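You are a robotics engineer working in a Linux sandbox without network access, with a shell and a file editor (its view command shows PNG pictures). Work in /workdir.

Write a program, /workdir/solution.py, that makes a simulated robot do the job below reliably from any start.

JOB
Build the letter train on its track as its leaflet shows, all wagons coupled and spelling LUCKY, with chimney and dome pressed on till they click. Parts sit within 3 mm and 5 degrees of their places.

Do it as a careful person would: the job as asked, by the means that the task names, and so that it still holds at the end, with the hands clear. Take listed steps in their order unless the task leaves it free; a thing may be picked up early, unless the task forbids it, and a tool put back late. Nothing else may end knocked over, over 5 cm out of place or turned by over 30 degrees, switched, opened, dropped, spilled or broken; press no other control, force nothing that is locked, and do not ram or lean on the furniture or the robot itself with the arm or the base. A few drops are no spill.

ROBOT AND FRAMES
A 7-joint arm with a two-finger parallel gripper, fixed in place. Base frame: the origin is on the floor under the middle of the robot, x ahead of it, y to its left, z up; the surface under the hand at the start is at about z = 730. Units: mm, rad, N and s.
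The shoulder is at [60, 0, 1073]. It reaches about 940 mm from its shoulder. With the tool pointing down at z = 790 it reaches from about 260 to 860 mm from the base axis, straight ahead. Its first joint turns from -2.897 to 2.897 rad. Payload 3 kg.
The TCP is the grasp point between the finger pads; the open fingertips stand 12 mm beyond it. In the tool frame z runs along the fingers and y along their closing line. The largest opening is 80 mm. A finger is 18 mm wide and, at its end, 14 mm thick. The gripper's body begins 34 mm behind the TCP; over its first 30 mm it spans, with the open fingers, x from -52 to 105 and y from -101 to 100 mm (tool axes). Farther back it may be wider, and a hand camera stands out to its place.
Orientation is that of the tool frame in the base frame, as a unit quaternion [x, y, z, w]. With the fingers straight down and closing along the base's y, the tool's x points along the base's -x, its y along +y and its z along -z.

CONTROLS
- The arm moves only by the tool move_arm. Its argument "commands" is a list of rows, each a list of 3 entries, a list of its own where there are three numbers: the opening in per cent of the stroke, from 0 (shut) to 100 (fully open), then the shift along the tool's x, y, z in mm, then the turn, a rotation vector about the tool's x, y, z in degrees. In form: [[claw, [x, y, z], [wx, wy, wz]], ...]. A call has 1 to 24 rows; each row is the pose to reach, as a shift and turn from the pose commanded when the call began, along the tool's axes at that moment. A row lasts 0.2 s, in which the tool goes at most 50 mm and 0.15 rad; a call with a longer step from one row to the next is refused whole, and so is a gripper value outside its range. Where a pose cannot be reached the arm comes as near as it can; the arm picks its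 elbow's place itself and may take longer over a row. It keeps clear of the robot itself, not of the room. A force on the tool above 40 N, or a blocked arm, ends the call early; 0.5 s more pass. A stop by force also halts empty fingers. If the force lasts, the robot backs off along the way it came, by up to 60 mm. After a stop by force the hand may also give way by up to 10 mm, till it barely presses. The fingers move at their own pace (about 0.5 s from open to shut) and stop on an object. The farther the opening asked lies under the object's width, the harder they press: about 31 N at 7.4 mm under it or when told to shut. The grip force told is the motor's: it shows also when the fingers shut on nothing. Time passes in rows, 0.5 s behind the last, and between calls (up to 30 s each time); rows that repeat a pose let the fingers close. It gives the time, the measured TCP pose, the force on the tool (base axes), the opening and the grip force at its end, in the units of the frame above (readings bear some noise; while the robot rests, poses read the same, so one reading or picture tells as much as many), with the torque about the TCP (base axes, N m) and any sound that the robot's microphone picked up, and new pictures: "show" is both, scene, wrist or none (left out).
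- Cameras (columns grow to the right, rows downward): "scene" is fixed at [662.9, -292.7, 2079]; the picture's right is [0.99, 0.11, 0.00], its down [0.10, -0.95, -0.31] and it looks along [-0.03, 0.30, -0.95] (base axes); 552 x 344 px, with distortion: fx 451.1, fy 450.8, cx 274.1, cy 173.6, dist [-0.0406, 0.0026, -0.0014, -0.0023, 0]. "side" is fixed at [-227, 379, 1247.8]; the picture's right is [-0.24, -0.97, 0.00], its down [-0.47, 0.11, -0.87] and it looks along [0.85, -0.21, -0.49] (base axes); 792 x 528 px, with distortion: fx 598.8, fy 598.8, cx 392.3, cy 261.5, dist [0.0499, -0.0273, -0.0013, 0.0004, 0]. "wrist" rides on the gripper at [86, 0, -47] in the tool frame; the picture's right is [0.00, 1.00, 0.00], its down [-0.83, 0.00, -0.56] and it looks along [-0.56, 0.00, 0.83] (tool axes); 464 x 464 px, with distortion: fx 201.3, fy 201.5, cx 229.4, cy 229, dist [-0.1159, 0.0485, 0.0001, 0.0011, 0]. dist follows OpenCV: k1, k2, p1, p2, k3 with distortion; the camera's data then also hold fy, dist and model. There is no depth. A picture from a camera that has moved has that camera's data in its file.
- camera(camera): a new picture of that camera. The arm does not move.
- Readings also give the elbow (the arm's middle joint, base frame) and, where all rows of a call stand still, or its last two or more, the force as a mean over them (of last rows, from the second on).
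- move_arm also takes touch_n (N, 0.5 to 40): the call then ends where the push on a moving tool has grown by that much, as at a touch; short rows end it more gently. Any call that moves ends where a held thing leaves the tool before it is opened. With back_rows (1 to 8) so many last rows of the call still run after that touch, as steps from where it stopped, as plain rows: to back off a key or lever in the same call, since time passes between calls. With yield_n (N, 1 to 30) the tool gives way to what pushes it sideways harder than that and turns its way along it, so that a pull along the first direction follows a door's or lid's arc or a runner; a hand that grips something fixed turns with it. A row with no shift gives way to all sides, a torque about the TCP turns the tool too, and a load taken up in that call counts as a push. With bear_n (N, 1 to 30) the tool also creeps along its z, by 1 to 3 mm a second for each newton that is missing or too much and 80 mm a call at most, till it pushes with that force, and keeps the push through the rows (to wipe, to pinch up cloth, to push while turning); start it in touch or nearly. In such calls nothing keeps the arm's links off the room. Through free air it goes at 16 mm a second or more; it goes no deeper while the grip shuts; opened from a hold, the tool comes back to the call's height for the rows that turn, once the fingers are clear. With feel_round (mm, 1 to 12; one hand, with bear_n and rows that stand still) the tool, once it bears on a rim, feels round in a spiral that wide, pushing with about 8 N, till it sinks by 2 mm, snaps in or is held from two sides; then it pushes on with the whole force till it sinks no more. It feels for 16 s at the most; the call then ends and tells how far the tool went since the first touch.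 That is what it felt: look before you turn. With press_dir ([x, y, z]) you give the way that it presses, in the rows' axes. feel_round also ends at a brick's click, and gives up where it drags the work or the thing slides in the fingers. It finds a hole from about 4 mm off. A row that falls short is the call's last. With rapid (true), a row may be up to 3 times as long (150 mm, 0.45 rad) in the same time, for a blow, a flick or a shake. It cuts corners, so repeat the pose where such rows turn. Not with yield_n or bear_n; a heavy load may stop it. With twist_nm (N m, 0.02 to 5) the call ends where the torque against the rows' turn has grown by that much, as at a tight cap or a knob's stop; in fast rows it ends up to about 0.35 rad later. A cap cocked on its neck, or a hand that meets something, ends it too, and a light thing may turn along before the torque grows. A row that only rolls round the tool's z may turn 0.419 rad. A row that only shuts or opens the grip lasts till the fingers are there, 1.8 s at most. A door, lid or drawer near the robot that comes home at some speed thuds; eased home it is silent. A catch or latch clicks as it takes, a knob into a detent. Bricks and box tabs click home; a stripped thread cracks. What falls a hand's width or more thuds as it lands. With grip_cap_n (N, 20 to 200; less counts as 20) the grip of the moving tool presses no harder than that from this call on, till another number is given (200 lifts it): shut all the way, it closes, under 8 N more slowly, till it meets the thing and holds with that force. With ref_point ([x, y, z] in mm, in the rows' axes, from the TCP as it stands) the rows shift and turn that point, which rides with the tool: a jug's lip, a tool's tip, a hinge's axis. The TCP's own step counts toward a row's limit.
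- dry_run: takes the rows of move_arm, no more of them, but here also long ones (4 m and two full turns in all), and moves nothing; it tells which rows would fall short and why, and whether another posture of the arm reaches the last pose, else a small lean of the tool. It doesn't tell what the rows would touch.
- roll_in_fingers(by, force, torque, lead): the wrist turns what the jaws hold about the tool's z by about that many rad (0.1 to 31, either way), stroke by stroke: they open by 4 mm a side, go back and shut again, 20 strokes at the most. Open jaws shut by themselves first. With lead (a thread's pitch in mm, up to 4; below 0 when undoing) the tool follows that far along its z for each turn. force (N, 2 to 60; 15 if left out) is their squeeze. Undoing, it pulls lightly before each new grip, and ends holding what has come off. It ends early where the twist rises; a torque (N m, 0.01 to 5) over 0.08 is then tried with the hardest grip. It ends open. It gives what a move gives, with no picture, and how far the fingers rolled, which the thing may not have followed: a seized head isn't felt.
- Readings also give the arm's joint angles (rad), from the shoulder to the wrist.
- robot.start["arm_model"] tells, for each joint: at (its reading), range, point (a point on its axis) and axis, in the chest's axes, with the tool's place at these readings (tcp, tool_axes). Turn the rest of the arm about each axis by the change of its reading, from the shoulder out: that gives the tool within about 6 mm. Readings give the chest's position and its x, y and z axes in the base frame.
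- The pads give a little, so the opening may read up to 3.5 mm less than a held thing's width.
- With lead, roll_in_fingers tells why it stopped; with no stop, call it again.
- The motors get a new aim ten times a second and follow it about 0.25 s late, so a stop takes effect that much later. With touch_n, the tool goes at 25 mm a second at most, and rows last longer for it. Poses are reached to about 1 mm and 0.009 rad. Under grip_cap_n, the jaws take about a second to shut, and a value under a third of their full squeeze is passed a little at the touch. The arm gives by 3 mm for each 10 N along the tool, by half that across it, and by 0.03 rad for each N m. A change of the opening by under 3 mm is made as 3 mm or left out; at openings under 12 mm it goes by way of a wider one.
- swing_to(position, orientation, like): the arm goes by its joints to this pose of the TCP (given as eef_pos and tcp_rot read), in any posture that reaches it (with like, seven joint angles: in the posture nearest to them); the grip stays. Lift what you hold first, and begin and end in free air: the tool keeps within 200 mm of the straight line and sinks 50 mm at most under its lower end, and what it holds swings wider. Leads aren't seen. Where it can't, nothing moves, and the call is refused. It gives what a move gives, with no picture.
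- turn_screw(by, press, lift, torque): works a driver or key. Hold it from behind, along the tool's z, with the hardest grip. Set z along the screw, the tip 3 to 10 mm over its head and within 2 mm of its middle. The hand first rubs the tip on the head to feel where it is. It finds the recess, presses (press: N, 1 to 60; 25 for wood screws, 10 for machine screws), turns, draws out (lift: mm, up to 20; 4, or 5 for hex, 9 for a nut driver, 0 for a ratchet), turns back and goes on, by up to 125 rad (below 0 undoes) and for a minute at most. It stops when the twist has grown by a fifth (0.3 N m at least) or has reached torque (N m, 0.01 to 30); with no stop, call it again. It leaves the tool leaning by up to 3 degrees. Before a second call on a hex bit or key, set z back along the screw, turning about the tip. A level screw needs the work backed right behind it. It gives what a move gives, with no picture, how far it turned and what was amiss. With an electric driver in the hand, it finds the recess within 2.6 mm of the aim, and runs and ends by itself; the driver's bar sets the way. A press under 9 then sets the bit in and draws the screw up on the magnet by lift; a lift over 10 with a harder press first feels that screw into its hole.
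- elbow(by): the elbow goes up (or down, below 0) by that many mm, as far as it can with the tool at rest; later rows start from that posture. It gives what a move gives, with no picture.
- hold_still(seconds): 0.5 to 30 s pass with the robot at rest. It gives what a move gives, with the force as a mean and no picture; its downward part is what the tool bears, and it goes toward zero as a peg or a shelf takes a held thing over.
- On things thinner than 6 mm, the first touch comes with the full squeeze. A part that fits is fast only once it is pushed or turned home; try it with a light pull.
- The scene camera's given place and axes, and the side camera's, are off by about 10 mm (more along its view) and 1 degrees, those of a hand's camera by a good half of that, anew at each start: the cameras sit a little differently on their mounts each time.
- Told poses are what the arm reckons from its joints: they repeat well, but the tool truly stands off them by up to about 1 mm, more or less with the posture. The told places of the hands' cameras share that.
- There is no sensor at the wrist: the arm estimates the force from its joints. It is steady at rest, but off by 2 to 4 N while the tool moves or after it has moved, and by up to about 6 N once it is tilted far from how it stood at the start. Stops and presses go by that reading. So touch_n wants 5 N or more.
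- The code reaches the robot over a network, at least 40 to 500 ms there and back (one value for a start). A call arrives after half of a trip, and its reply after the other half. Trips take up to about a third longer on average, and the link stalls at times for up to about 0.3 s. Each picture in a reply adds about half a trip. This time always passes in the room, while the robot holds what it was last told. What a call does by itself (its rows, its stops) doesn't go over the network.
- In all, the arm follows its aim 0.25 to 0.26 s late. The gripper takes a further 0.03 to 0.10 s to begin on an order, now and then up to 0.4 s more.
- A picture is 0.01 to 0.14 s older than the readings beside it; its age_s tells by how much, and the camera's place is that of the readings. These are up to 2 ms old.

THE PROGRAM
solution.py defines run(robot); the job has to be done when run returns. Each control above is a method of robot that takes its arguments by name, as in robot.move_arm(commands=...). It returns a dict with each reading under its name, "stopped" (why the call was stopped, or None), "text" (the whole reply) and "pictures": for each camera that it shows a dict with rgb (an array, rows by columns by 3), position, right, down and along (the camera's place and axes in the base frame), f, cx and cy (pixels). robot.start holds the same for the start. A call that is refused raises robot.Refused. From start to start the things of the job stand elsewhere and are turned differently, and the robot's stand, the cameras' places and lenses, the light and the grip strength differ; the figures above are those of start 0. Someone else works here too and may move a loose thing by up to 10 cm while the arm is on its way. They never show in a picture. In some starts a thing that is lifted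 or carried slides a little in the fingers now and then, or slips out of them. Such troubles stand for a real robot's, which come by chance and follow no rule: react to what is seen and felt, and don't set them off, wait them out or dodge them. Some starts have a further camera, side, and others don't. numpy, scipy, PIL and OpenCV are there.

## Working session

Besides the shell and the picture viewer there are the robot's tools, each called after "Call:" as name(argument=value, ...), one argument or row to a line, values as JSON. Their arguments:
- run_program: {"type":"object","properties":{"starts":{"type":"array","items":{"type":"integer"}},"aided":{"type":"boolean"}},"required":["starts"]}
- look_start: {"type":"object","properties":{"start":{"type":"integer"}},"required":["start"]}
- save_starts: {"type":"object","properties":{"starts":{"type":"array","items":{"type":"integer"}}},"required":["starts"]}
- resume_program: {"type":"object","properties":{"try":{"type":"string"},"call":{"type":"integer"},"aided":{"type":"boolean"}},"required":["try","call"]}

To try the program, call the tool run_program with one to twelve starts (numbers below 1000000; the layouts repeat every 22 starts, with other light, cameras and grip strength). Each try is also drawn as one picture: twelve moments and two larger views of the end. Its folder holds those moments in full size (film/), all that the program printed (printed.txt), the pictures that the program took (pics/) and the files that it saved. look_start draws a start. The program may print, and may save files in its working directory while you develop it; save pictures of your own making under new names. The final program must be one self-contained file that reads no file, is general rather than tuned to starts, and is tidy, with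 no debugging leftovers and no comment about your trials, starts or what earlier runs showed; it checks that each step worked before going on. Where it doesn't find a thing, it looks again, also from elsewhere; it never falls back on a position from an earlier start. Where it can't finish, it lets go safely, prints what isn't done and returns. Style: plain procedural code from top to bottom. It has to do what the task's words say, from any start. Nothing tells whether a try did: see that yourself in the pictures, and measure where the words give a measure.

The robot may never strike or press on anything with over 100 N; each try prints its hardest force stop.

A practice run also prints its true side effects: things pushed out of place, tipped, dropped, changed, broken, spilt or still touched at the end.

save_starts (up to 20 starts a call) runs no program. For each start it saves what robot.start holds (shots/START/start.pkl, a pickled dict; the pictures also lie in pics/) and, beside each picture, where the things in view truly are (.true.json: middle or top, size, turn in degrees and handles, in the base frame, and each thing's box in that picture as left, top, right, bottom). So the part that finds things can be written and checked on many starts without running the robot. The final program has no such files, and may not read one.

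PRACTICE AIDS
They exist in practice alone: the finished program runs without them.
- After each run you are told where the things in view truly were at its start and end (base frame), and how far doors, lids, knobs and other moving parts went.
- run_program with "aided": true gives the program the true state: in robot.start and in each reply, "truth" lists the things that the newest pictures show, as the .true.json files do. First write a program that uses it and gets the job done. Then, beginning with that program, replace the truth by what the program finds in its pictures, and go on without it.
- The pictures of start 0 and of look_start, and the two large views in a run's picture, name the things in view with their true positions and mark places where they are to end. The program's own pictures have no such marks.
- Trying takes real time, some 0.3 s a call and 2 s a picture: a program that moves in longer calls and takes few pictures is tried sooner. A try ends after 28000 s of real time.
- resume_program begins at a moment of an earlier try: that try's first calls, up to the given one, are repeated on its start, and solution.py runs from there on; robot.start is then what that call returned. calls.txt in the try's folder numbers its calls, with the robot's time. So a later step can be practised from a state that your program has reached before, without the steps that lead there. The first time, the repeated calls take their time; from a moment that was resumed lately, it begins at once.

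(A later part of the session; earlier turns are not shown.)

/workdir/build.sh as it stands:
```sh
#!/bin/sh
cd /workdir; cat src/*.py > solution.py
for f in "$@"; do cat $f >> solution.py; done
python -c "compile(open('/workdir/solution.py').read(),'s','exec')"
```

```bash
cd /workdir && cat src/i_job.py dev/z_dev.py dev/q2.py
```

```text
# ---------------------------------------------------------------- the job

def roll_of(vehicle):
    """How far a vehicle stands behind its place on the track."""
    return apply(inverse(home_of(vehicle)), vehicle.pose[:3, 3])[0]


def sits(part, distance, degrees):
    """Whether a part is that near its seat, and coupled. A vehicle may have rolled a little, as it is trued up later."""
    seat = part.seat
    relative = inverse(seat.base.pose @ seat.offset) @ part.pose
    if vehicle_of(part) is part:
        relative[0, 3] -= np.clip(roll_of(part), -5, 5)
    angle = gap(relative @ part.model.twins, np.eye(4))[1].min()
    if part.model.round:
        angle = np.degrees(np.arccos(min(relative[2, 2], 1))) / 3
    coupled = not seat.ahead or length(ring_miss(part.pose, seat.ahead)) < distance + 3
    return length(relative[:3, 3]) < distance and angle < degrees and coupled


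def take_easiest(cell, wagon):
    """The wagons are alike: lets this one stand for the loose one that is easiest to bring to its seat."""
    def cost(other):
        pick, onward = direct_costs(cell, other, wagon.seat, map_room(cell, [other]))
        return min((pick.costs + other.model.grips.costs + onward).min(), 30 - 10 * np.isfinite(pick.costs).any())

    loose = [other for other in named(cell, "wagon") if other.pose is not None and not other.seated]
    easiest = min(loose, key=cost, default=wagon)
    (wagon.pose, wagon.last_seen), (easiest.pose, easiest.last_seen) = (easiest.pose, easiest.last_seen), (wagon.pose, wagon.last_seen)


def fit_part(cell, part):
    """Brings a part to its seat and makes sure that it sits. False if many tries fail, or what it sits on has moved."""
    seat, place, presses, stuck = part.seat, None, 0, 0
    cell.upset, cell.clicked = False, part.latched
    if part.name == "wagon" and (part.pose is None or not sits(part, 20, 180)):
        take_easiest(cell, part)
    for _ in range(14):
        if cell.upset or stuck == 4 or part.pose is None and not look_for(cell, part):
            break
        views = examine(cell, part, place is seat)
        if not views:
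            continue
        if sits(part, 20, 180):
            if seat.base.seat:
                follow_vehicle(cell, vehicle_of(part), views)
            update(cell, seat.base, views, hold_of(seat.base))
        part.latched = part.model.round and cell.clicked and sits(part, 5.5, 180)
        if sits(part, 2.2, 3.5) and part.latched == part.model.round:
            part.seated = True
            break
        if part.model.round and sits(part, 5.5, 4) and presses < 3:
            press_home(cell, part)
            presses += 1
        elif not part.latched:
            maps = map_room(cell, [part])
            plan = plan_move(cell, part, seat, maps)
            others = blockers(cell, part, plan) if plan is None or plan.cost > 22 else []
            for other in others:
                put_aside(cell, other, middle_of(part))
            if plan and not others:
                cell.clicked, presses = False, 0
                place = move_part(cell, part, plan, maps)
            else:
                stuck += 1
    return part.seated


def still_sits(cell, part, views):
    """Whether a seated part is still on its seat; where the views leave a doubt, close pictures decide."""
    for closer in (False, True, True):
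        views = inspect(cell, middle_of(part), 105 + part.model.radius, 3) if closer else views
        if vehicle_of(part) is part:
            follow_vehicle(cell, part, views)
        fit = refit(cell, part, views)
        if is_sound(fit):
            part.pose = fit.pose
            if sits(part, 2.7, 4.5):
                return True
    return fit is None or fit.edges > .25 and not is_sound(fit) and not is_belied(fit)


def review(cell, track, steps):
    """Looks the train over. What no longer sits is marked, and what rests on it or hangs behind it is taken off."""
    find_track(cell, track)
    views = [view for x in (-180, -40, 80, 190) for view in inspect(cell, apply(track.pose, (x, 0, 60)), 180, 2)]
    resting = []
    for part in steps:
        if part.seated and not all(other.seated for other in (part.seat.base, part.seat.ahead) if other and other.seat):
            part.seated = False
            resting.append(part)
        elif part.seated:
            part.seated = still_sits(cell, part, views)
    if any(part.latched for part in resting):
        return False
    for part in reversed(resting):
        put_aside(cell, part)
    return True


def true_up(cell, vehicles):
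    """Where the train has rolled from its place, draws it back by one of its letters. False if there is no need or no way.

    The play in each coupling lets the other vehicles follow only to within 0.7 mm of their neighbours.
    """
    errors = np.abs([roll_of(vehicle) for vehicle in vehicles])
    numbers = np.arange(len(vehicles))
    left = np.minimum(errors, .5 + .7 * np.abs(numbers - numbers[:, None])).max(1)
    for number in sorted(numbers[1:], key=lambda number: (left[number], -errors[number])):
        letter = riders_of(cell, vehicles[number])[0]
        if errors.max() > 1.6 and errors[number] > .8:
            plan = plan_move(cell, letter, letter.seat, map_room(cell, [letter]))
            if plan and not plan.pick.twists and grasp(cell, letter, plan):
                draw_up(cell)
                if cell.held:
                    let_go(cell, plan.grip.openings[0])
                return True
    return False


def build(cell, steps):
    """Goes through the steps, with the track drawn within reach for as long as it takes."""
    track = named(cell, "track")[0]
    home, shift = track.pose[:3, 3], needed_shift(cell, track)
    work, reached = apply(track.pose, shift), []
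    while reached.count(max(reached, default=0)) < 2 and len(reached) < 6:
        if shift.any():
            move_track(cell, track, work, 15)
        if all(part.seated or fit_part(cell, part) for part in steps) and shift.any():
            move_track(cell, track, home, 15)
        fit_to_go_on = review(cell, track, steps)
        for _ in range(3):
            if all(part.seated for part in steps) and true_up(cell, steps[:6]):
                fit_to_go_on = review(cell, track, steps)
        reached.append(sum(part.seated for part in steps))
        if not fit_to_go_on or reached[-1] == len(steps):
            break
    for vehicle in steps[:6]:
        vehicle.seated = vehicle.seated and abs(roll_of(vehicle)) < 3
    if shift.any() and not move_track(cell, track, home, 35):
        print("Not done: the track is not back in its place.")


def list_steps(cell):
    """The parts in the leaflet's order. Each is given its seat: what it sits on, where, and how far it is lowered in."""
    def one(name):
        return named(cell, name)[0]

    def step(part, base, x, z, entry, ahead=None):
        part.seat = make_place(base, frame((x, 0, z)), entry, ahead, proud=3.5 * part.model.round)
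        return part

    track, chassis, boiler = one("track"), one("chassis"), one("boiler")
    wagons = sorted(named(cell, "wagon"),
                    key=lambda wagon: 999 if wagon.pose is None else apply(inverse(track.pose), middle_of(wagon))[0])
    return [step(chassis, track, -180.7, 17.9, 4),
            *(step(wagon, track, -83.7 + 74 * number, 17.9, 8, ahead)
              for number, (ahead, wagon) in enumerate(zip([chassis] + wagons, wagons))),
            step(boiler, chassis, -20, 27.7, 10), step(one("cab"), chassis, 31, 27.7, 10),
            step(one("roof"), one("cab"), 0, 51.7, 8),
            step(one("chimney"), boiler, -18.2, 37.5, 5), step(one("dome"), boiler, 10.7, 37.5, 5),
            *(step(one(name), wagon, 0, 27.7, 10) for name, wagon in zip("LUCKY", wagons))]


def set_up(robot):
    models = make_models()
    names = ["track", "engine board", "letter board", "leaflet", "chassis", "cab", "L", "boiler", "K",
             *["wagon"] * 5, "Y", "C", "dome", "U", "roof", "chimney"]
    things = [Bag(name=name, model=models[name], pose=None, last_seen=None, doubtful=False,
                  seat=None, seated=False, latched=False) for name in names]
    cell = Bag(robot=robot, arm=make_arm(robot.start), hand=make_hand(), models=models, things=things, table=TABLE,
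               held=None, in_hand=None, gripped=None, opening=80, shunned=[], upset=False, clicked=False,
               mount=np.eye(4), white=np.zeros(2))
    note(cell, robot.start)
    cell.lens = inverse(cell.tool) @ make_view(robot.start["pictures"]["wrist"]).told
    return cell


def run(robot):
    cell = set_up(robot)
    try:
        if survey(cell):
            build(cell, list_steps(cell))
        else:
            print("The track, the boards or the leaflet could not be found.")
    except robot.Refused as refusal:
        print("The robot refused a move:", refusal)
        if cell.held:
            set_down_anywhere(cell)
    glide(cell, shifted(cell.tool, Z * max(TABLE + 230 - cell.tool[2, 3], 1)))
    undone = [part.name for part in parts_of(cell) if not part.seated]
    print("Not done: " + ", ".join(undone) if undone else "The train is built.")


# ================================================================ development logging
import time as _time, pickle as _pickle, traceback as _tb
_LOG = open('log.txt', 'w', buffering=1); _D = Bag(depth=0, pics=0, calls=0, cell=None, shots=[], t0=_time.time())
np.set_printoptions(suppress=True, linewidth=200, precision=2)
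def _log(*a): print('  ' * _D.depth + ' '.join(str(x) for x in a), file=_LOG)
def _fit(f): return 'None' if f is None else f'm{f.merit:.0f} p{f.paint:.2f} s{f.shown:.2f} e{f.edges:.2f}'
def _d(a, b):
    u = untwist(inverse(a) @ b); return f'{u[:3].round(2)} {np.degrees(u[3:]).round(1)}'
class _Robot:
    def __init__(s, r): s.r = r; s.start = r.start; s.Refused = r.Refused
    def __getattr__(s, name):
        def call(**k):
            _D.calls += 1; r = getattr(s.r, name)(**k)
            if name == 'camera': _D.pics += 1; return r
            extra = [l for l in r['text'].split('\n') if l and not l.startswith(('t:','eef_pos','tcp_rot','contact_force','ft_torque','width','finger_force','joint','elbow','chest','mean force','stopped','joints allow','stops so far','truth'))]
            f = np.array(r['contact_force'])
            if r['stopped'] or extra or 'touch_n' in k or name != 'move_arm' or length(f) > 6:
                _log(f"#{_D.calls} t{r['t']:.0f} {name} z{r['eef_pos'][2]} F{f} w{r['width']}", (r['stopped'] or '')[:60], ' | '.join(extra)[:200])
            return r
        return call
def _save(cell):
    _pickle.dump(dict(things=[(t.name, t.pose) for t in cell.things], mount=cell.mount, white=cell.white, bench=cell.bench, lens=cell.lens), open('cell.pkl', 'wb'))
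def _wrap(name, before=None, after=None, indent=True):
    f = globals()[name]
    def g(*a, **k):
        memo = before(*a, **k) if before else None
        _D.depth += indent
        try: r = f(*a, **k)
        finally: _D.depth -= indent
        if after: after(r, memo, *a, **k)
        return r
    globals()[name] = g
def _shot(r, m, cell):
    _D.shots.append(dict(n=_D.pics, call=_D.calls, told=r.told, width=r.width, mount=cell.mount, tool=cell.tool, held=cell.held and cell.held.name,
        things=[(getattr(t, 'name', None), t.pose) for t in cell.things]))
_wrap('take_view', None, _shot, 0)
_wrap('refit', lambda c, t, *a: t.pose, lambda r, m, c, t, v, *a: None if _D.quiet else _log('refit', t.name, f'pic{_D.pics}x{len(v)}', _fit(r), '' if r is None else _d(m, r.pose)), 0)
_D.quiet = False
_wrap('take_stock', lambda *a: setattr(_D, 'quiet', True), lambda *a: setattr(_D, 'quiet', False), 0)
_wrap('lose', lambda t: _log('LOSE', t.name), None, 0)
_wrap('search', None, lambda r, m, c, t, *a: _log('search', t.name, _fit(r), '' if r is None else (apply(r.pose, t.model.middle).round(), r.pose[2, :3].round(2))), 0)
_wrap('examine', lambda c, p, *a: _log('examine', p.name, f'#{_D.calls}') or p.pose, lambda r, m, c, p, *a: _log(' ->', bool(r), *((middle_of(p).round(1), 'up', p.pose[2, :3].round(2), _d(m, p.pose)) if r else ())))
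_lean = lambda t: int(np.degrees(np.arccos(np.clip(-t[2, 2], -1, 1))))
_wrap('plan_move', lambda *a: _time.time(), lambda r, m, c, p, *a: _log('plan', p.name, None if r is None else f'cost {r.cost:.1f} y{r.grip.poses[0,:3,1].round()} z{r.grip.poses[0,:3,2].round(2)} at{r.grip.poses[0,:3,3].round(1)} w{r.grip.widths[0]:.1f} o{r.pick.openings:.0f} tw{r.pick.twists:.0f} lean {_lean(r.pick.tools)} q{r.pick.joints} places {len(r.places)}', f'{_time.time()-m:.1f}s'), 0)
_wrap('choose_place', None, lambda r, m, c, p, plan, g, *a: _log('place', None if r is None else f'{r.base.name} {r.offset[:3,3].round()} up{r.offset[2,:3].round(1)} lean {_lean(r.base.pose@r.offset@g.poses[0])} q{r.joints}'), 0)
_wrap('grasp', lambda c, p, *a: _log('pick', f'#{_D.calls}'), lambda r, m, c, p, plan: _log(' ->', r, 'width', c.width, 'for', plan.grip.widths[0].round(1)))
_wrap('see_in_hand', lambda c, v: c.in_hand, lambda r, m, c, v: _log('in hand', r, _d(inverse(m), inverse(c.in_hand))))
_wrap('lower_onto', lambda c, p: _log('lower', f'#{_D.calls}'), lambda r, m, c, p: _log(' ->', r, _d(aim_at(p), c.held.pose) if c.held else 'empty'))
_wrap('settle', lambda *a: _D.calls, lambda r, m, c, g, p, w, *a: _log(f'settle {_D.calls-m}', (apply(c.tool, p) - apply(g, p)).round(2), gap(c.tool, g)[1].round(2)), 0)
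_wrap('travel', None, lambda r, m, c, g, q: None if r and np.abs(c.joints - q).max() < .8 else _log('travel', r, np.round(gap(c.tool, g), 1), 'q', q, 'now', c.joints), 0)
_wrap('fit_part', lambda c, p: _log(f"== {p.name} #{_D.calls} t{c.reply['t']:.0f} real {_time.time()-_D.t0:.0f}"), lambda r, m, c, p: (_log('== done ' + _d(p.seat.base.pose @ p.seat.offset, p.pose) if r else '== FAILED'), _truth(c, 0)))
_wrap('follow_vehicle', lambda c, v, w: (v.pose, _time.time()), lambda r, m, c, v, w: _log(f'rolled {v.name} by {(inverse(m[0]) @ v.pose)[0, 3]:.1f} to {roll_of(v):.1f} {_time.time()-m[1]:.1f}s'), 0)
_wrap('draw_up', lambda c: (c.held, c.held.pose), lambda r, m, c: m[0].pose is not None and _log('drawn', *[(inverse(home_of(m[0])) @ p)[0, 3].round(1) for p in (m[1], m[0].pose)]), 0)
_NAMES = {'display track':'track','engine chassis':'chassis','engine boiler':'boiler','engine cab':'cab','cab roof':'roof','train wagon':'wagon','red letter':'L','orange letter':'U','yellow letter':'C','green letter':'K','purple letter':'Y','engine chimney':'chimney'}
def _truth(c, full):
    if 'truth' not in _D.robot.start: return
    T = []
    for cam in ('scene', 'side') if full else ('scene',):
        try: t = _D.robot.r.camera(camera=cam)['truth']; _D.calls += 1
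        except Exception: continue
        T += [x for x in (t['things'] if isinstance(t, dict) else t) if x['centre'] not in [y['centre'] for y in T]]
    tr = named(c, 'track')[0]; pose = tr.pose.copy(); out = []
    for t in T:
        if t['name'] == 'display track': e = apply(inverse(pose), t['centre']) - tr.model.middle * Z; pose = pose @ frame(e * (1, 1, 0)); out.append(f'track est {-e[:2].round(1)}')
    for p in parts_of(c):
        if p.seated and (full or vehicle_of(p) is p):
            home = pose @ inverse(tr.pose) @ home_of(p); near = [t for t in T if _NAMES.get(t['name']) == p.name and length(t['centre'] - apply(home, p.model.middle)) < 30]
            if near:
                e = apply(inverse(home), near[0]['centre']) - p.model.middle
                out.append(f"{p.name} {e.round(1)} t{near[0]['tilt']}" if full else f'{e[0]:.1f}({roll_of(p):.1f})')
    _log('TRUE' if full else 'true', ' | '.join(out))
_wrap('survey', None, lambda r, m, c: (_log('mount', _d(np.eye(4), c.mount), 'white', c.white, [(t.name, _d(c.bench, t.pose)) for t in c.things[:4] if t.pose is not None]), r and _save(c)))
for _n in ('press_home', 'set_down_anywhere', 'look_for', 'let_go', 'put_aside', 'review', 'move_track', 'push_track', 'find_track', 'true_up'):
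    _wrap(_n, (lambda n: lambda *a: _log(n, f'#{_D.calls}'))(_n), lambda r, *a: r is not None and _log(' ->', r))
_wrap('blockers', None, lambda r, *a: _log('blockers', [t.name for t in r]), 0)
_wrap('needed_shift', None, lambda r, *a: _log('needed shift', r), 0)
_wrap('find_track', lambda c, t: t.pose, lambda r, m, c, t: _log('track moved', _d(m, t.pose), 'at', _d(c.bench, t.pose)), 0)
_wrap('push_track', lambda c, t, s: _log('shift', s), None, 0)
_wrap('review', None, lambda r, m, c, t, steps: (_log('REVIEW', ' | '.join(f'{p.name} {"" if p.seated else "NO "}' + ('' if p.pose is None or p.seat.base.pose is None else str(untwist(inverse(p.seat.base.pose @ p.seat.offset) @ p.pose)[:3].round(1))) for p in steps)), _truth(c, 0)), 0)
_wrap('set_up', None, lambda r, *a: setattr(_D, 'cell', r), 0)
_run = run
def run(robot):
    _D.robot = _Robot(robot)
    try: _run(_D.robot); _truth(_D.cell, 1)
    except Exception:
        _log(_tb.format_exc()); print(_tb.format_exc()[-400:])
    _pickle.dump(_D.shots, open('shots.pkl', 'wb'))
    _log(f"END t{_D.cell.reply['t']:.0f} real {_time.time()-_D.t0:.0f} cpu {_time.process_time():.0f} rss {__import__('resource').getrusage(0).ru_maxrss>>10}")

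def _restore(robot, folder, call):
    st = _pickle.load(open(folder + '/cell.pkl', 'rb')); sh = [x for x in _pickle.load(open(folder + '/shots.pkl', 'rb')) if x['call'] <= call + 1][-1]
    if 'wrist' not in robot.start['pictures']: robot.start['pictures'] = robot.camera(camera='wrist')['pictures']
    cell = set_up(robot); cell.mount, cell.white, cell.bench = sh['mount'], st['white'], st['bench']; cell.opening = 80
    for t, (n, p) in zip(cell.things, sh['things']): t.pose = p
    return cell
from common import *
def make_cell(s):
    d=pickle.load(open(f'/workdir/dev/cells/cell{s}.pkl','rb'));st=pickle.load(open(f'/workdir/shots/{s}/start.pkl','rb'))
    cell=Bag(things=[Bag(name=n,model=M[n],pose=p,seated=False,last_seen=None,doubtful=False,latched=False,seat=None) for n,p in d['things']],held=None,table=TABLE,arm=make_arm(st),hand=make_hand(),bench=d['bench'],shunned=[],models=M,clicked=False);note(cell,st)
    return cell
lean=lambda t:int(np.degrees(np.arccos(np.clip(-t[2,2],-1,1))))
def sim(cell,part,seat,off=None):
    txt=part.name+':'
    for hop in range(6):
        if part.pose is None: return txt+'NOPOSE'
        maps=map_room(cell,[part]);p=plan_move(cell,part,seat,maps,off)
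        if (p is None or p.cost>22) and seat and hop<3:
            B=blockers(cell,part,p);txt+='blocked{'+' '.join(sim(cell,b,None,middle_of(part)) for b in B)+'}'
            if B: continue
        if p is None: txt+='FAIL';break
        pl=choose_place(cell,part,p,p.grip,maps)
        if pl is None: txt+=f'BLIND t{p.pick.twists} {p.grip.poses[0,:3,3].round()} {p.cost:.0f}';break
        new=pl.base.pose@pl.offset
        txt+=f"{'xyz'[np.abs(p.grip.poses[0,:3,1]).argmax()]}{lean(p.pick.tools)}{'t%d'%round(p.pick.twists) if p.pick.twists else ''}/{lean(new@p.grip.poses[0])}({p.cost:.0f})"
        part.pose=new if pl.asked is seat else poses_of([p.places[pl.asked.settles+(seat is not None)]])[0]
        if pl.asked is seat or seat is None: break
        txt+=f">[{'slot' if pl.entry else round(new[2,2],1)}]"
    return txt
if __name__=='__main__':
  only=[a for a in sys.argv[1:] if not a.isdigit()]
  for s in [int(a) for a in sys.argv[1:] if a.isdigit()]:
    cell=make_cell(s);t0=time.time();o=[]
    track=cell.things[0];sh=needed_shift(cell,track)
    if sh.any():
        o.append(f'shift{sh[:2]}')
        for p in in_the_way(cell,track,sh): o.append('aside '+sim(cell,p,None))
        track.pose=track.pose@frame(sh)
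    for part in list_steps(cell):
        target=seat=part.seat
        if not only or part.name in only:
            if part.name=='wagon': take_easiest(cell,part)
            txt=sim(cell,part,target)
            if '>' in txt or 'FAIL' in txt or 'NOPOSE' in txt or 't' in txt.split(':')[1] or part.model.round: o.append(txt)
        part.pose=seat.base.pose@seat.offset;part.seated=True
    print(s,round(time.time()-t0),'s',' '.join(o),flush=True)
```

```bash
cd /workdir && cat src/c1_camera.py src/c2_colour.py src/c3_edges.py src/c4_find.py
```

```text
# ---------------------------------------------------------------- pictures

def make_view(picture):
    axes = np.c_[picture["right"], picture["down"], picture["along"]]
    told = frame(picture["position"], Rotation.from_matrix(axes).as_matrix())
    image = cv2.GaussianBlur(picture["rgb"].astype(np.float32), (0, 0), .6)
    return Bag(told=told, pose=told, image=image, size=np.array(image.shape[1::-1]),
               focal=np.array([picture["f"], picture["fy"]]), centre=np.array([picture["cx"], picture["cy"]]),
               distortion=np.array(picture["dist"], float))


def project(view, points):
    """Pixels of points given in the camera's frame."""
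    depth = np.maximum(points[..., 2], 1e-3)
    x, y = np.clip(points[..., 0] / depth, -2, 2), np.clip(points[..., 1] / depth, -2, 2)
    k1, k2, p1, p2 = view.distortion[:4].tolist()
    square = x * x + y * y
    factor = 1 + square * (k1 + k2 * square) + 2 * (p1 * y + p2 * x)
    return np.stack([x * factor + p2 * square, y * factor + p1 * square], -1) * view.focal + view.centre


def rays_of(view, pixels):
    """Lines of sight through pixels, in the camera's frame."""
    rays = np.ones(pixels.shape[:-1] + (3,))
    rays[..., :2] = (pixels - view.centre) / view.focal
    for _ in range(5):
        rays[..., :2] += (pixels - project(view, rays)) / view.focal
    return unit(rays)


def look_up(image, pixels, outside=0):
    """The image's values at pixels, interpolated."""
    flat = pixels.reshape(-1, 2).astype(np.float32)
    flat = np.resize(flat, (len(flat) // 1024 + 1, 1024, 2))
    values = cv2.remap(image, flat, None, cv2.INTER_LINEAR, borderMode=cv2.BORDER_CONSTANT, borderValue=outside)
    return values.reshape((-1,) + image.shape[2:])[:pixels.size // 2].reshape(pixels.shape[:-1] + image.shape[2:])


def chroma_of(image):
    logs = np.log(image + 4)
    return logs[..., [0, 2]] - logs[..., 1:2]


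def find_white(views):
    """The colour cast of a camera: the chroma that its grey pixels gather at."""
    chroma = np.vstack([chroma_of(view.image[::4, ::4]).reshape(-1, 2) for view in views])
    white = np.zeros(2)
    for radius in (.2, .14, .1, .08, .07):
        near = chroma[length(chroma - white) < radius]
        white = near.mean(0) if len(near) else white
    return white


def label_pixels(view, white):
    """Tells each pixel's paint by its hue and depth of colour; greys by how bright they are in their surroundings."""
    chroma = chroma_of(view.image) - white
    hue, depth = np.degrees(np.arctan2(chroma[..., 1], chroma[..., 0])), length(chroma)
    labels = np.select(
        [depth < .13, (hue > -86) & (hue < -32) & (depth < .41), (hue > -71) & (hue < -32) & (depth < np.where(hue < -65, .55, .76)),
         depth < .27, hue < -175, hue < -108, hue < -65, hue < -32, hue < 25, hue < 95],
        [GREY, BOARD, WOOD, GREY, BLUE, GREEN, YELLOW, ORANGE, RED, PURPLE], BLUE).astype(np.uint8)
    light = np.log(view.image[..., 1] + 4) - np.select([labels == BOARD, labels == WOOD], [.23, .34], 0)
    usable = ((labels <= WOOD) & ~view.hidden)[::4, ::4]
    coarse = light[::4, ::4].astype(np.float32)
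    usual = np.median(coarse[usable]) if usable.any() else 4.7
    around = np.full_like(coarse, usual)
    for _ in range(2):
        weight = (usable & (np.abs(coarse - around) < .35)).astype(np.float32)
        around = (cv2.GaussianBlur(coarse * weight, (0, 0), 8) + .02 * usual) / (cv2.GaussianBlur(weight, (0, 0), 8) + .02)
    light -= cv2.resize(around, light.shape[::-1])
    labels[(labels == GREY) & (light < -.36) | (light < -1.1) & (depth < .45)] = BLACK
    labels[(depth < .25) & (light > .3)] = PALE
    labels[view.hidden] = UNKNOWN
    view.labels = labels


def agreement(paint):
    """What a pixel of each label says for or against that paint being there."""
    says = np.full(12, -.4 if paint > PALE else 0, np.float32)
    says[[GREY, BOARD, WOOD, PALE]] = -1
    says[BLACK], says[UNKNOWN], says[paint] = -.3, 0, 1
    for one, other, value in ((ORANGE, WOOD, -.3), (WOOD, ORANGE, .5), (WOOD, BOARD, -.5), (PALE, GREY, -.3),
                              (BLACK, GREY, -.6), (GREY, BLACK, 0), (GREY, PALE, 0), (GREY, BOARD, -.6)):
        if paint == one:
            says[other] = value
    return says


def draw_hulls(mask, view, pose, hulls):
    for corners in hulls:
        points = apply(inverse(view.pose) @ pose, corners)
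        if (points[:, 2] > .35 * length(points)).all():
            cv2.fillConvexPoly(mask, cv2.convexHull(np.round(project(view, points)).astype(np.int32)), 1)


def gather_evidence(views, model, others):
    """Per view, maps of the evidence for each of the model's paints, leaving out what the others explain."""
    paints = np.unique(model.aspects.paints)
    evidence = []
    for view in views:
        taken = np.zeros(view.labels.shape, np.uint8)
        for other in others:
            draw_hulls(taken, view, other.pose, other.model.hulls)
        labels = np.where(cv2.dilate(taken, np.ones((4, 4))), UNKNOWN, view.labels)
        maps = np.vstack([cv2.GaussianBlur(agreement(paint)[labels], (0, 0), 1) for paint in paints])
        offsets = np.zeros(len(PAINTS))
        offsets[paints] = np.arange(len(paints)) * view.size[1]
        evidence.append(Bag(view=view, maps=maps, offsets=offsets))
    return evidence


def read_evidence(item, points, paints):
    pixels = project(item.view, points)
    inside = (points[..., 2] > 20) & (pixels > 0).all(-1) & (pixels < item.view.size - 1).all(-1)
    pixels[..., 1] += item.offsets[paints]
    return look_up(item.maps, pixels) * inside


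def rate(model, poses, evidence):
    """For each pose: the area of its silhouettes that shows the right paint, less that which doesn't."""
    total = np.zeros(len(poses))
    for item in evidence:
        seen = (inverse(item.view.pose) @ poses).astype(np.float32)
        toward = -(apply(seen, model.middle)[:, None] @ seen[:, :3, :3])[:, 0]
        aspect = (toward @ DIRECTIONS.T).argmax(1)
        points = model.aspects.points[aspect] @ np.swapaxes(seen[:, :3, :3], 1, 2) + seen[:, None, :3, 3]
        total += read_evidence(item, points, model.aspects.paints[aspect]).mean(1) * model.aspects.areas[aspect]
    return total / max(len(evidence), 1)


def off_table(model, poses):
    """Lifts those of the poses that would sink into the table."""
    lowest = (poses[..., 2, :3] @ model.corners.T).min(-1) + poses[..., 2, 3]
    return poses if model.flat else shifted(poses, np.maximum(TABLE - 1 - lowest, 0)[..., None] * Z)


def climb(model, poses, evidence, stages):
    """Improves the best of the poses by random steps; a stage is (poses kept, step in mm, step in degrees)."""
    random = np.random.default_rng(0)
    free, poses = (1, 1, 0, 0, 0, 1) if model.flat else 1, off_table(model, poses)
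    scores = np.concatenate([rate(model, poses[first:first + 2000], evidence) for first in range(0, len(poses), 2000)])
    for keep, shift, degrees in stages:
        best = np.argsort(-scores)[:keep]
        poses, scores = poses[best], scores[best]
        for _ in range(3):
            steps = random.normal(size=(4, len(poses), 6)) * np.repeat((shift, np.radians(degrees)), 3) * free
            steps[0, :, 3:], steps[1, :, :3] = 0, 0
            tried = off_table(model, poses @ frame(model.middle) @ twist(steps) @ frame(-model.middle))
            rated = rate(model, tried.reshape(-1, 4, 4), evidence).reshape(4, -1)
            pick = rated.argmax(0), np.arange(len(poses))
            better = rated[pick] > scores
            poses[better], scores[better] = tried[pick][better], rated[pick][better]
    order = np.argsort(-scores)
    return poses[order], scores[order]


def stiffness(shift, degrees):
    """How firmly a pose is known, from its likely error along and about the thing's own axes."""
    return np.diag(1 / np.r_[np.broadcast_to(shift, 3), np.radians(np.broadcast_to(degrees, 3))] ** 2)


def adjoint(pose):
    rotation, position = pose[:3, :3], pose[:3, 3]
    return np.block([[rotation, np.cross(position, rotation.T).T], [np.zeros((3, 3)), rotation]])


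def visible_edges(view, model, pose, others):
    """Indices of the model's edge points that the view shows, and which of them are on an outline."""
    edges, eye = model.edges, apply(inverse(pose), view.pose[:3, 3])
    toward = unit(eye - edges.points)
    left, right = (toward * edges.left).sum(1), (toward * edges.right).sum(1)
    outline = left * right < 0
    points = apply(inverse(view.pose) @ pose, edges.points)
    pixels = project(view, points)
    index = np.flatnonzero(np.where(edges.sharp, np.maximum(left, right) > .05, outline) & (points[:, 2] > 20)
                           & (pixels > 4).all(1) & (pixels < view.size - 5).all(1))
    index = index[~view.hidden[tuple(pixels[index].astype(int).T[::-1])]]
    for body, body_pose, slack in [(model, pose, .6)] + [(other.model, other.pose, 1.5) for other in others]:
        relative = inverse(body_pose) @ pose
        origin, targets = apply(relative, eye), apply(relative, edges.points[index])
        rays = unit(targets - origin)
        near = np.flatnonzero(length(np.cross(rays, body.middle - origin)) < body.radius)
        if len(near):
            index = np.delete(index, near[cast(body, origin, rays[near])[0] < length(targets[near] - origin) - slack])
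    return index, outline[index]


def match_edges(view, model, pose, index, reach):
    """Seeks the picture's edge across each edge point: its offset in pixels, and how the pose would move it."""
    seen = inverse(view.pose) @ pose
    local = model.edges.points[index]
    pixels = project(view, apply(seen, local))
    rates = np.stack([(project(view, apply(seen, local + .02 * axis)) - pixels) / .02 for axis in np.eye(3)], 2)
    along = (rates @ model.edges.tangents[index, :, None])[..., 0]
    span, along = length(along) * model.edges.share[index], unit(along)
    across = along[:, ::-1] * (-1, 1)
    offsets = np.arange(-reach - 1, reach + 1.01, .5)
    samples = pixels[:, None] + offsets[:, None] * across[:, None]
    profile = sum(look_up(view.image, samples + aside * along[:, None]) for aside in (-.8, 0, .8)) / 3
    slope = length(profile[:, 3:] - profile[:, :-3]) / 1.5
    offsets, middle = offsets[2:-3] + .25, slope[:, 1:-1]
    peaks = (middle >= slope[:, :-2]) & (middle > slope[:, 2:])
    best = (peaks * middle / (middle + 15) * np.exp(-.5 * (offsets / (.6 * reach)) ** 2)).argmax(1)
    rows = np.arange(len(best))
    before, peak, after = slope[rows, best], slope[rows, best + 1], slope[rows, best + 2]
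    offset = offsets[best] + .25 * (before - after) / np.minimum(before - 2 * peak + after, -1e-6)
    push = (across[:, None] @ rates)[:, 0]
    return Bag(offset=np.where(peaks[rows, best], offset, reach), rates=np.c_[push, np.cross(local, push)], span=span,
               clear=peaks[rows, best] * peak ** 2 / (peak ** 2 + 7 ** 2))


def edge_equations(view, model, pose, index, reach):
    """Normal equations for a small twist of the pose, allowing for the view's own small error."""
    match = match_edges(view, model, pose, index, reach)
    weight = 3 * match.clear * np.minimum(match.span / 2.5, 1) / (1 + (match.offset / (.4 * reach)) ** 2) ** 2
    matrix, vector = match.rates.T @ (match.rates * weight[:, None]), match.rates.T @ (weight * match.offset)
    lever = adjoint(inverse(pose) @ view.pose)
    soften = np.linalg.inv(np.eye(6) + matrix @ lever @ np.linalg.inv(stiffness(.12, .03)) @ lever.T)
    return soften @ matrix, soften @ vector, lever


def refine(model, pose, views, others=(), firm=None, reaches=(5, 4, 3, 2, 2)):
    """The pose that lays the model's edges on the pictures', held to the given pose by firm."""
    firm = stiffness(8, 20) if firm is None else firm
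    start, visible = pose, []
    for count, reach in enumerate(reaches):
        if count % 2 == 0:
            visible = [(view, visible_edges(view, model, pose, others)[0]) for view in views]
        matrix, vector = firm.copy(), -firm @ untwist(inverse(start) @ pose)
        for view, index in visible:
            if len(index) > 4:
                more_matrix, more_vector, _ = edge_equations(view, model, pose, index, reach)
                matrix, vector = matrix + more_matrix, vector + more_vector
        pose = pose @ twist(np.linalg.solve(matrix, vector))
    return pose


def edge_support(model, pose, views, others=()):
    """The length of edges found where the pose puts them, less a share of those missing; and the share found."""
    found, expected = 0, 1e-6
    for view in views:
        index, outline = visible_edges(view, model, pose, others)
        if len(index) > 4:
            match = match_edges(view, model, pose, index, 2)
            found += (match.span * match.clear * np.exp(-(match.offset / .8) ** 2)).sum()
            expected += (match.span * np.where(outline, 1, .6)).sum()
    return found - .35 * expected, found / expected


# ---------------------------------------------------------------- finding things

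PADS = np.array([(3, -44.6, 3.3), (3, 44.6, 3.3)])
LEVEL = stiffness((30, 30, .6), (.06, .06, 10))
ROTATIONS = Rotation.random(1500, random_state=1).as_matrix()
FLIPS = frame(rotation=[np.eye(3), *(turn(axis, angle) for axis in (X, Y, Z) for angle in (90, 180, 270)),
                        *(turn(axis, 180) for axis in (X + Y, X - Y))])


def placed(cell, *besides):
    """The things whose poses are known, other than the given ones."""
    return [thing for thing in cell.things if thing.pose is not None and not any(thing is one for one in besides)]


def prepare(cell, view):
    """Brings a picture of the hand camera in line with what is known of its mount and colour cast."""
    view.pose = view.told @ cell.mount
    tool = view.told @ inverse(cell.lens)
    hidden = np.zeros(view.image.shape[:2], np.uint8)
    draw_hulls(hidden, view, tool, [solid.corners for solid in hand_solids(view.width, 1)[:6]])
    palm = project(view, apply(inverse(view.pose) @ tool, grid([20], np.arange(-90, 91, 10), [-33])))
    cv2.fillPoly(hidden, [np.vstack([palm, view.size * (2, 2), view.size * (-1, 2)]).astype(np.int32)], 1)
    view.hidden = cv2.dilate(hidden, np.ones((5, 5))) > 0
    label_pixels(view, cell.white)
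    rays = rays_of(view, grid(np.arange(0, view.size[1], 4), np.arange(0, view.size[0], 4))[:, ::-1] + 1.5)
    for thing in placed(cell):
        if thing.model.paint in (BOARD, WOOD):
            seen = inverse(thing.pose) @ view.pose
            wooden = np.isfinite(cast(thing.model, seen[:3, 3], rays @ seen[:3, :3].T)[0]).astype(np.uint8)
            wooden = cv2.resize(cv2.erode(wooden.reshape(-1, (view.size[0] + 3) // 4), None), view.size)
            view.labels[(wooden > 0) & (view.labels == GREY)] = BLACK
    return view


def mount_from_pads(cell, views):
    """A first correction of the hand camera's mount, from where the dark pads of the open fingers show."""
    light = np.array([view.image.max(2) / np.percentile(view.image[380:].max(2), 80) for view in views])
    dark = cv2.morphologyEx((np.percentile(light, 85, axis=0) < .5).astype(np.uint8), cv2.MORPH_OPEN, np.ones((5, 5)))
    dark[:265], dark[390:] = 0, 0
    count, _, stats, centres = cv2.connectedComponentsWithStats(dark)
    if count < 3:
        return np.eye(4)
    centres = centres[1 + np.argsort(-stats[1:, cv2.CC_STAT_AREA])[:2]]
    centres, shift = centres[np.argsort(centres[:, 0])], np.zeros(3)
    pads = apply(inverse(cell.lens), PADS)
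    for _ in range(4):
        now = project(views[0], pads - shift).ravel()
        rates = np.stack([project(views[0], pads - shift - axis).ravel() - now for axis in np.eye(3)], 1)
        shift = shift + np.linalg.lstsq(rates, centres.ravel() - now, rcond=None)[0]
    return frame(shift) if length(shift) < 35 else np.eye(4)


def refine_mount(cell, views, reaches):
    """Fits the hand camera's mount and the poses of all things together."""
    things, first = placed(cell), cell.mount
    for count, reach in enumerate(reaches):
        if count % 2 == 0:
            visible = [(number, view, visible_edges(view, thing.model, thing.pose, placed(cell, thing))[0])
                       for number, thing in enumerate(things) for view in facing(views, thing.model, thing.pose, 8)]
        matrix, vector = np.zeros((6 + 6 * len(things),) * 2), np.zeros(6 + 6 * len(things))
        matrix[:6, :6] = stiffness(2, .6)
        vector[:6] = -matrix[:6, :6] @ untwist(inverse(first) @ cell.mount)
        for number, thing in enumerate(things):
            own = slice(6 + 6 * number, 12 + 6 * number)
            matrix[own, own] = LEVEL if thing.model.flat else stiffness(3, 6)
            if thing.model.flat:
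                vector[own] = -LEVEL @ untwist(inverse(levelled(thing.pose)) @ thing.pose)
        for number, view, index in visible:
            if len(index) > 4:
                more_matrix, more_vector, lever = edge_equations(view, things[number].model, things[number].pose, index, reach)
                link, own = np.c_[-lever, np.eye(6)], np.r_[0:6, 6 + 6 * number:12 + 6 * number]
                matrix[np.ix_(own, own)] += link.T @ more_matrix @ link
                vector[own] += link.T @ more_vector
        steps = twist(np.linalg.solve(matrix, vector).reshape(-1, 6))
        cell.mount = cell.mount @ steps[0]
        for thing, step in zip(things, steps[1:]):
            thing.pose = thing.pose @ step
        for view in views:
            view.pose = view.told @ cell.mount


def levelled(pose):
    return frame((*pose[:2, 3], TABLE), turn(Z, np.degrees(np.arctan2(pose[1, 0], pose[0, 0]))))


def facing(views, model, pose, count):
    """The views that show the most of a thing."""
    shown = []
    for view in views:
        points = apply(inverse(view.pose) @ pose, model.probes.points[::7])
        pixels = np.clip(project(view, points), 0, view.size - 1).astype(int)
        free = (pixels > 0).all(1) & (pixels < view.size - 1).all(1) & ~view.hidden[pixels[:, 1], pixels[:, 0]]
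        shown.append((free * (points[:, 2] > 20) / length(points)).mean())
    return [views[index] for index in np.argsort(shown)[::-1][:count] if shown[index] > .25 * max(shown) > 0]


def find_flat(model, views, guesses, others):
    """The best place for a flat thing near any of the guesses, and the share of it that the pictures bear out."""
    evidence = gather_evidence(views, model, others)
    poses, scores = climb(model, guesses, evidence, [(150, 15, 4), (40, 8, 2), (10, 4, 1), (5, 2, .5)])
    return poses[0], scores[0] / model.aspects.areas.max()


def level_poses(origin, xs, ys, headings):
    x, y, heading = grid(xs, ys, headings).T
    return origin @ frame(np.c_[x, y, 0 * x], turn(Z, heading))


def colour_peaks(model, evidence, bench, count):
    """Places over the bench at which the views agree on the model's main paint."""
    ranges = np.arange(-680, 620, 7), np.arange(-400, 200, 7), np.arange(7, 100, 12)
    points = apply(bench, grid(*ranges))
    votes, watchers = np.zeros(len(points)), 1
    for item in evidence:
        seen = apply(inverse(item.view.pose), points).astype(np.float32)
        says = read_evidence(item, seen, model.paint) * np.minimum(300 / length(seen), 1) ** 2
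        votes, watchers = votes + says, watchers + np.abs(says)
    votes = np.maximum(votes / watchers - .2, 0).reshape([len(values) for values in ranges])
    votes = ndimage.gaussian_filter(votes, .3 * model.radius / np.array([7, 7, 12]), mode="constant")
    peaks = np.flatnonzero((votes == ndimage.maximum_filter(votes, (5, 5, 9))) & (votes > max(.2 * votes.max(), .002)))
    return points[peaks[np.argsort(-votes.ravel()[peaks])[:count]]]


def distinct(model, poses, count):
    """The first of the poses that differ from one another."""
    kept = []
    for pose in poses:
        distances, angles = gap(pose @ model.twins, np.array(kept).reshape(-1, 1, 4, 4))
        if len(kept) < count and not ((distances < 7) & (angles < 20)).any():
            kept.append(pose)
    return kept


def judge(model, pose, views, others, evidence):
    """How well a pose explains the pictures: a merit to compare poses by, and the shares of paint and edges found."""
    area = rate(model, pose[None], evidence)[0]
    shown = rate(model, pose[None], [Bag(view=item.view, maps=np.abs(item.maps), offsets=item.offsets) for item in evidence])[0]
    gain, edges = edge_support(model, pose, views, others)
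    scale = sum(view.focal[0] / length(apply(pose, model.middle) - view.pose[:3, 3]) for view in views)
    return Bag(pose=pose, merit=area / 8 + gain / scale, paint=area / max(shown, 1), edges=edges,
               shown=shown / model.aspects.areas.mean())


def best_fit(model, poses, views, others, evidence, **options):
    fits = [judge(model, refine(model, pose, views, others, **options), views, others, evidence) for pose in poses]
    return max(fits, key=lambda fit: fit.merit)


def polish(model, fit, views, others, evidence):
    """Where the paint fits but the edges don't, as beside a shadow, tries many poses close by."""
    random = np.random.default_rng(0)
    for _ in range(4):
        if fit.edges > .6 or fit.paint < .4:
            break
        flips = frame(rotation=[np.eye(3), turn(Z, 90), turn(X, 180), turn(X + Y, 180)])[random.integers(4, size=12)]
        steps = twist(random.normal(size=(12, 6)) * (2, 2, 2, .2, .2, .2)) @ flips
        poses = off_table(model, fit.pose @ frame(model.middle) @ steps @ frame(-model.middle))
        other = best_fit(model, poses, views, others, evidence, reaches=(10, 8, 6, 4, 3, 2, 2))
        fit = max(fit, other, key=lambda fit: fit.merit)
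    return fit


def search_near(model, place, views, others, evidence):
    """The best pose of a part near a place, however it is turned."""
    views = facing(views, model, frame(place - model.middle), 6)
    evidence = [item for item in evidence if any(item.view is view for view in views)]
    if not views:
        return None
    rotations = np.vstack([ROTATIONS[:300 if model.round else None], turn(Z, np.arange(0, 360, 10))])
    poses = frame(place, rotations) @ frame(-model.middle)
    poses = climb(model, poses, evidence[:4], [(200, 4, 8), (60, 3, 8), (30, 2, 5)])[0]
    flipped = poses[0] @ frame(model.middle) @ FLIPS @ frame(-model.middle)
    poses = np.vstack([distinct(model, poses, 8), flipped])
    poses, scores = climb(model, poses, evidence, [(20, 3, 6), (20, 2, 4), (12, 1, 3), (12, .7, 2)])
    fit = best_fit(model, distinct(model, poses[scores >= scores[0] - .2 * abs(scores[0])], 5), views, others, evidence)
    upright = frame(apply(fit.pose, model.middle), levelled(fit.pose)[:3, :3]) @ frame(-model.middle)
    grounded = [frame((*upright[:2, 3], height), upright[:3, :3]) for height in (TABLE - model.low[2], TABLE + BOARD_TOP)]
    fit = best_fit(model, [fit.pose, fit.pose @ frame(rotation=turn(Z, 180)), *grounded], views, others, evidence)
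    return polish(model, fit, views, others, evidence)


def search(cell, thing, views, tries=3):
    """The best fit of a part anywhere on the bench, among the pixels that no other thing explains."""
    others = placed(cell, thing)
    evidence = gather_evidence(views, thing.model, others)
    fits = [search_near(thing.model, place, views, others, evidence)
            for place in colour_peaks(thing.model, evidence, cell.bench, tries)]
    heights = map_heights(cell, 4, [thing])
    resting = [fit for fit in fits if fit and headroom(heights, fit.pose[None], thing.model.probes.points)[0] < 8]
    return max(resting, key=lambda fit: fit.merit, default=None)
```

```bash
cd /workdir/dev && sed -i "s/or 'NOPOSE' in txt or/or 'NOPOSE' in txt or 'BLIND' in txt or only or/" q2.py && timeout 550 python q2.py 11 wagon
```

```text
11 20 s shift[-180.    0.] wagon:y0/0(2) wagon:y0/0(3) wagon:y0/0(2) wagon:y25/0(4) wagon:blocked{C:x29/62(12)}blocked{}BLIND t-16.0 [43.  0. 19.] 79
```

```bash
cd /workdir && ./build.sh dev/z_dev.py && cp solution.py dev/sol_023.py && cp -r src dev/src_023 && cat dev/sm.sh
```

```text
#!/bin/bash
# summary of runs: per step, number of picks, lowering pecks, losses, final misfit
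for d in /workdir/runs/$1*; do python - "$d" <<'P'
import sys,re
d=sys.argv[1];t=open(d+'/log.txt').read()
out=[]
for blk in re.split(r'\n(?=== \w+ #)',t)[1:]:
    name=blk.split()[1];picks=len(re.findall(r'^ *pick #',blk,re.M));lose=re.findall(r'LOSE (\w+)',blk);sd=blk.count('set_down_anywhere')
    pecks=sum(len(re.findall(r'settle',b.split(' ->')[0]))-1 for b in blk.split('lower #')[1:] if 'settle' in b.split(' ->')[0])
    m=re.search(r'== done \[(.*?)\]',blk);e=[float(x) for x in m.group(1).split()] if m else None
    s=name+('' if picks==1 else f' {picks}picks')+(f' {pecks}pecks' if pecks else '')+(f' {sd}setdown' if sd else '')+(f' lost:{",".join(lose)}' if lose else '')
    s+=' FAIL' if e is None else (f' x{e[0]:.1f}' if name in('chassis','wagon') else '')+(f' !{e}' if max(map(abs,e[1:]))>1.3 else '')
    out.append(s)
print(d.split('/')[-1],'|',' | '.join(out),'|',t.strip().split('\n')[-1],'EXC' if 'Traceback' in t else '')
P
done
```

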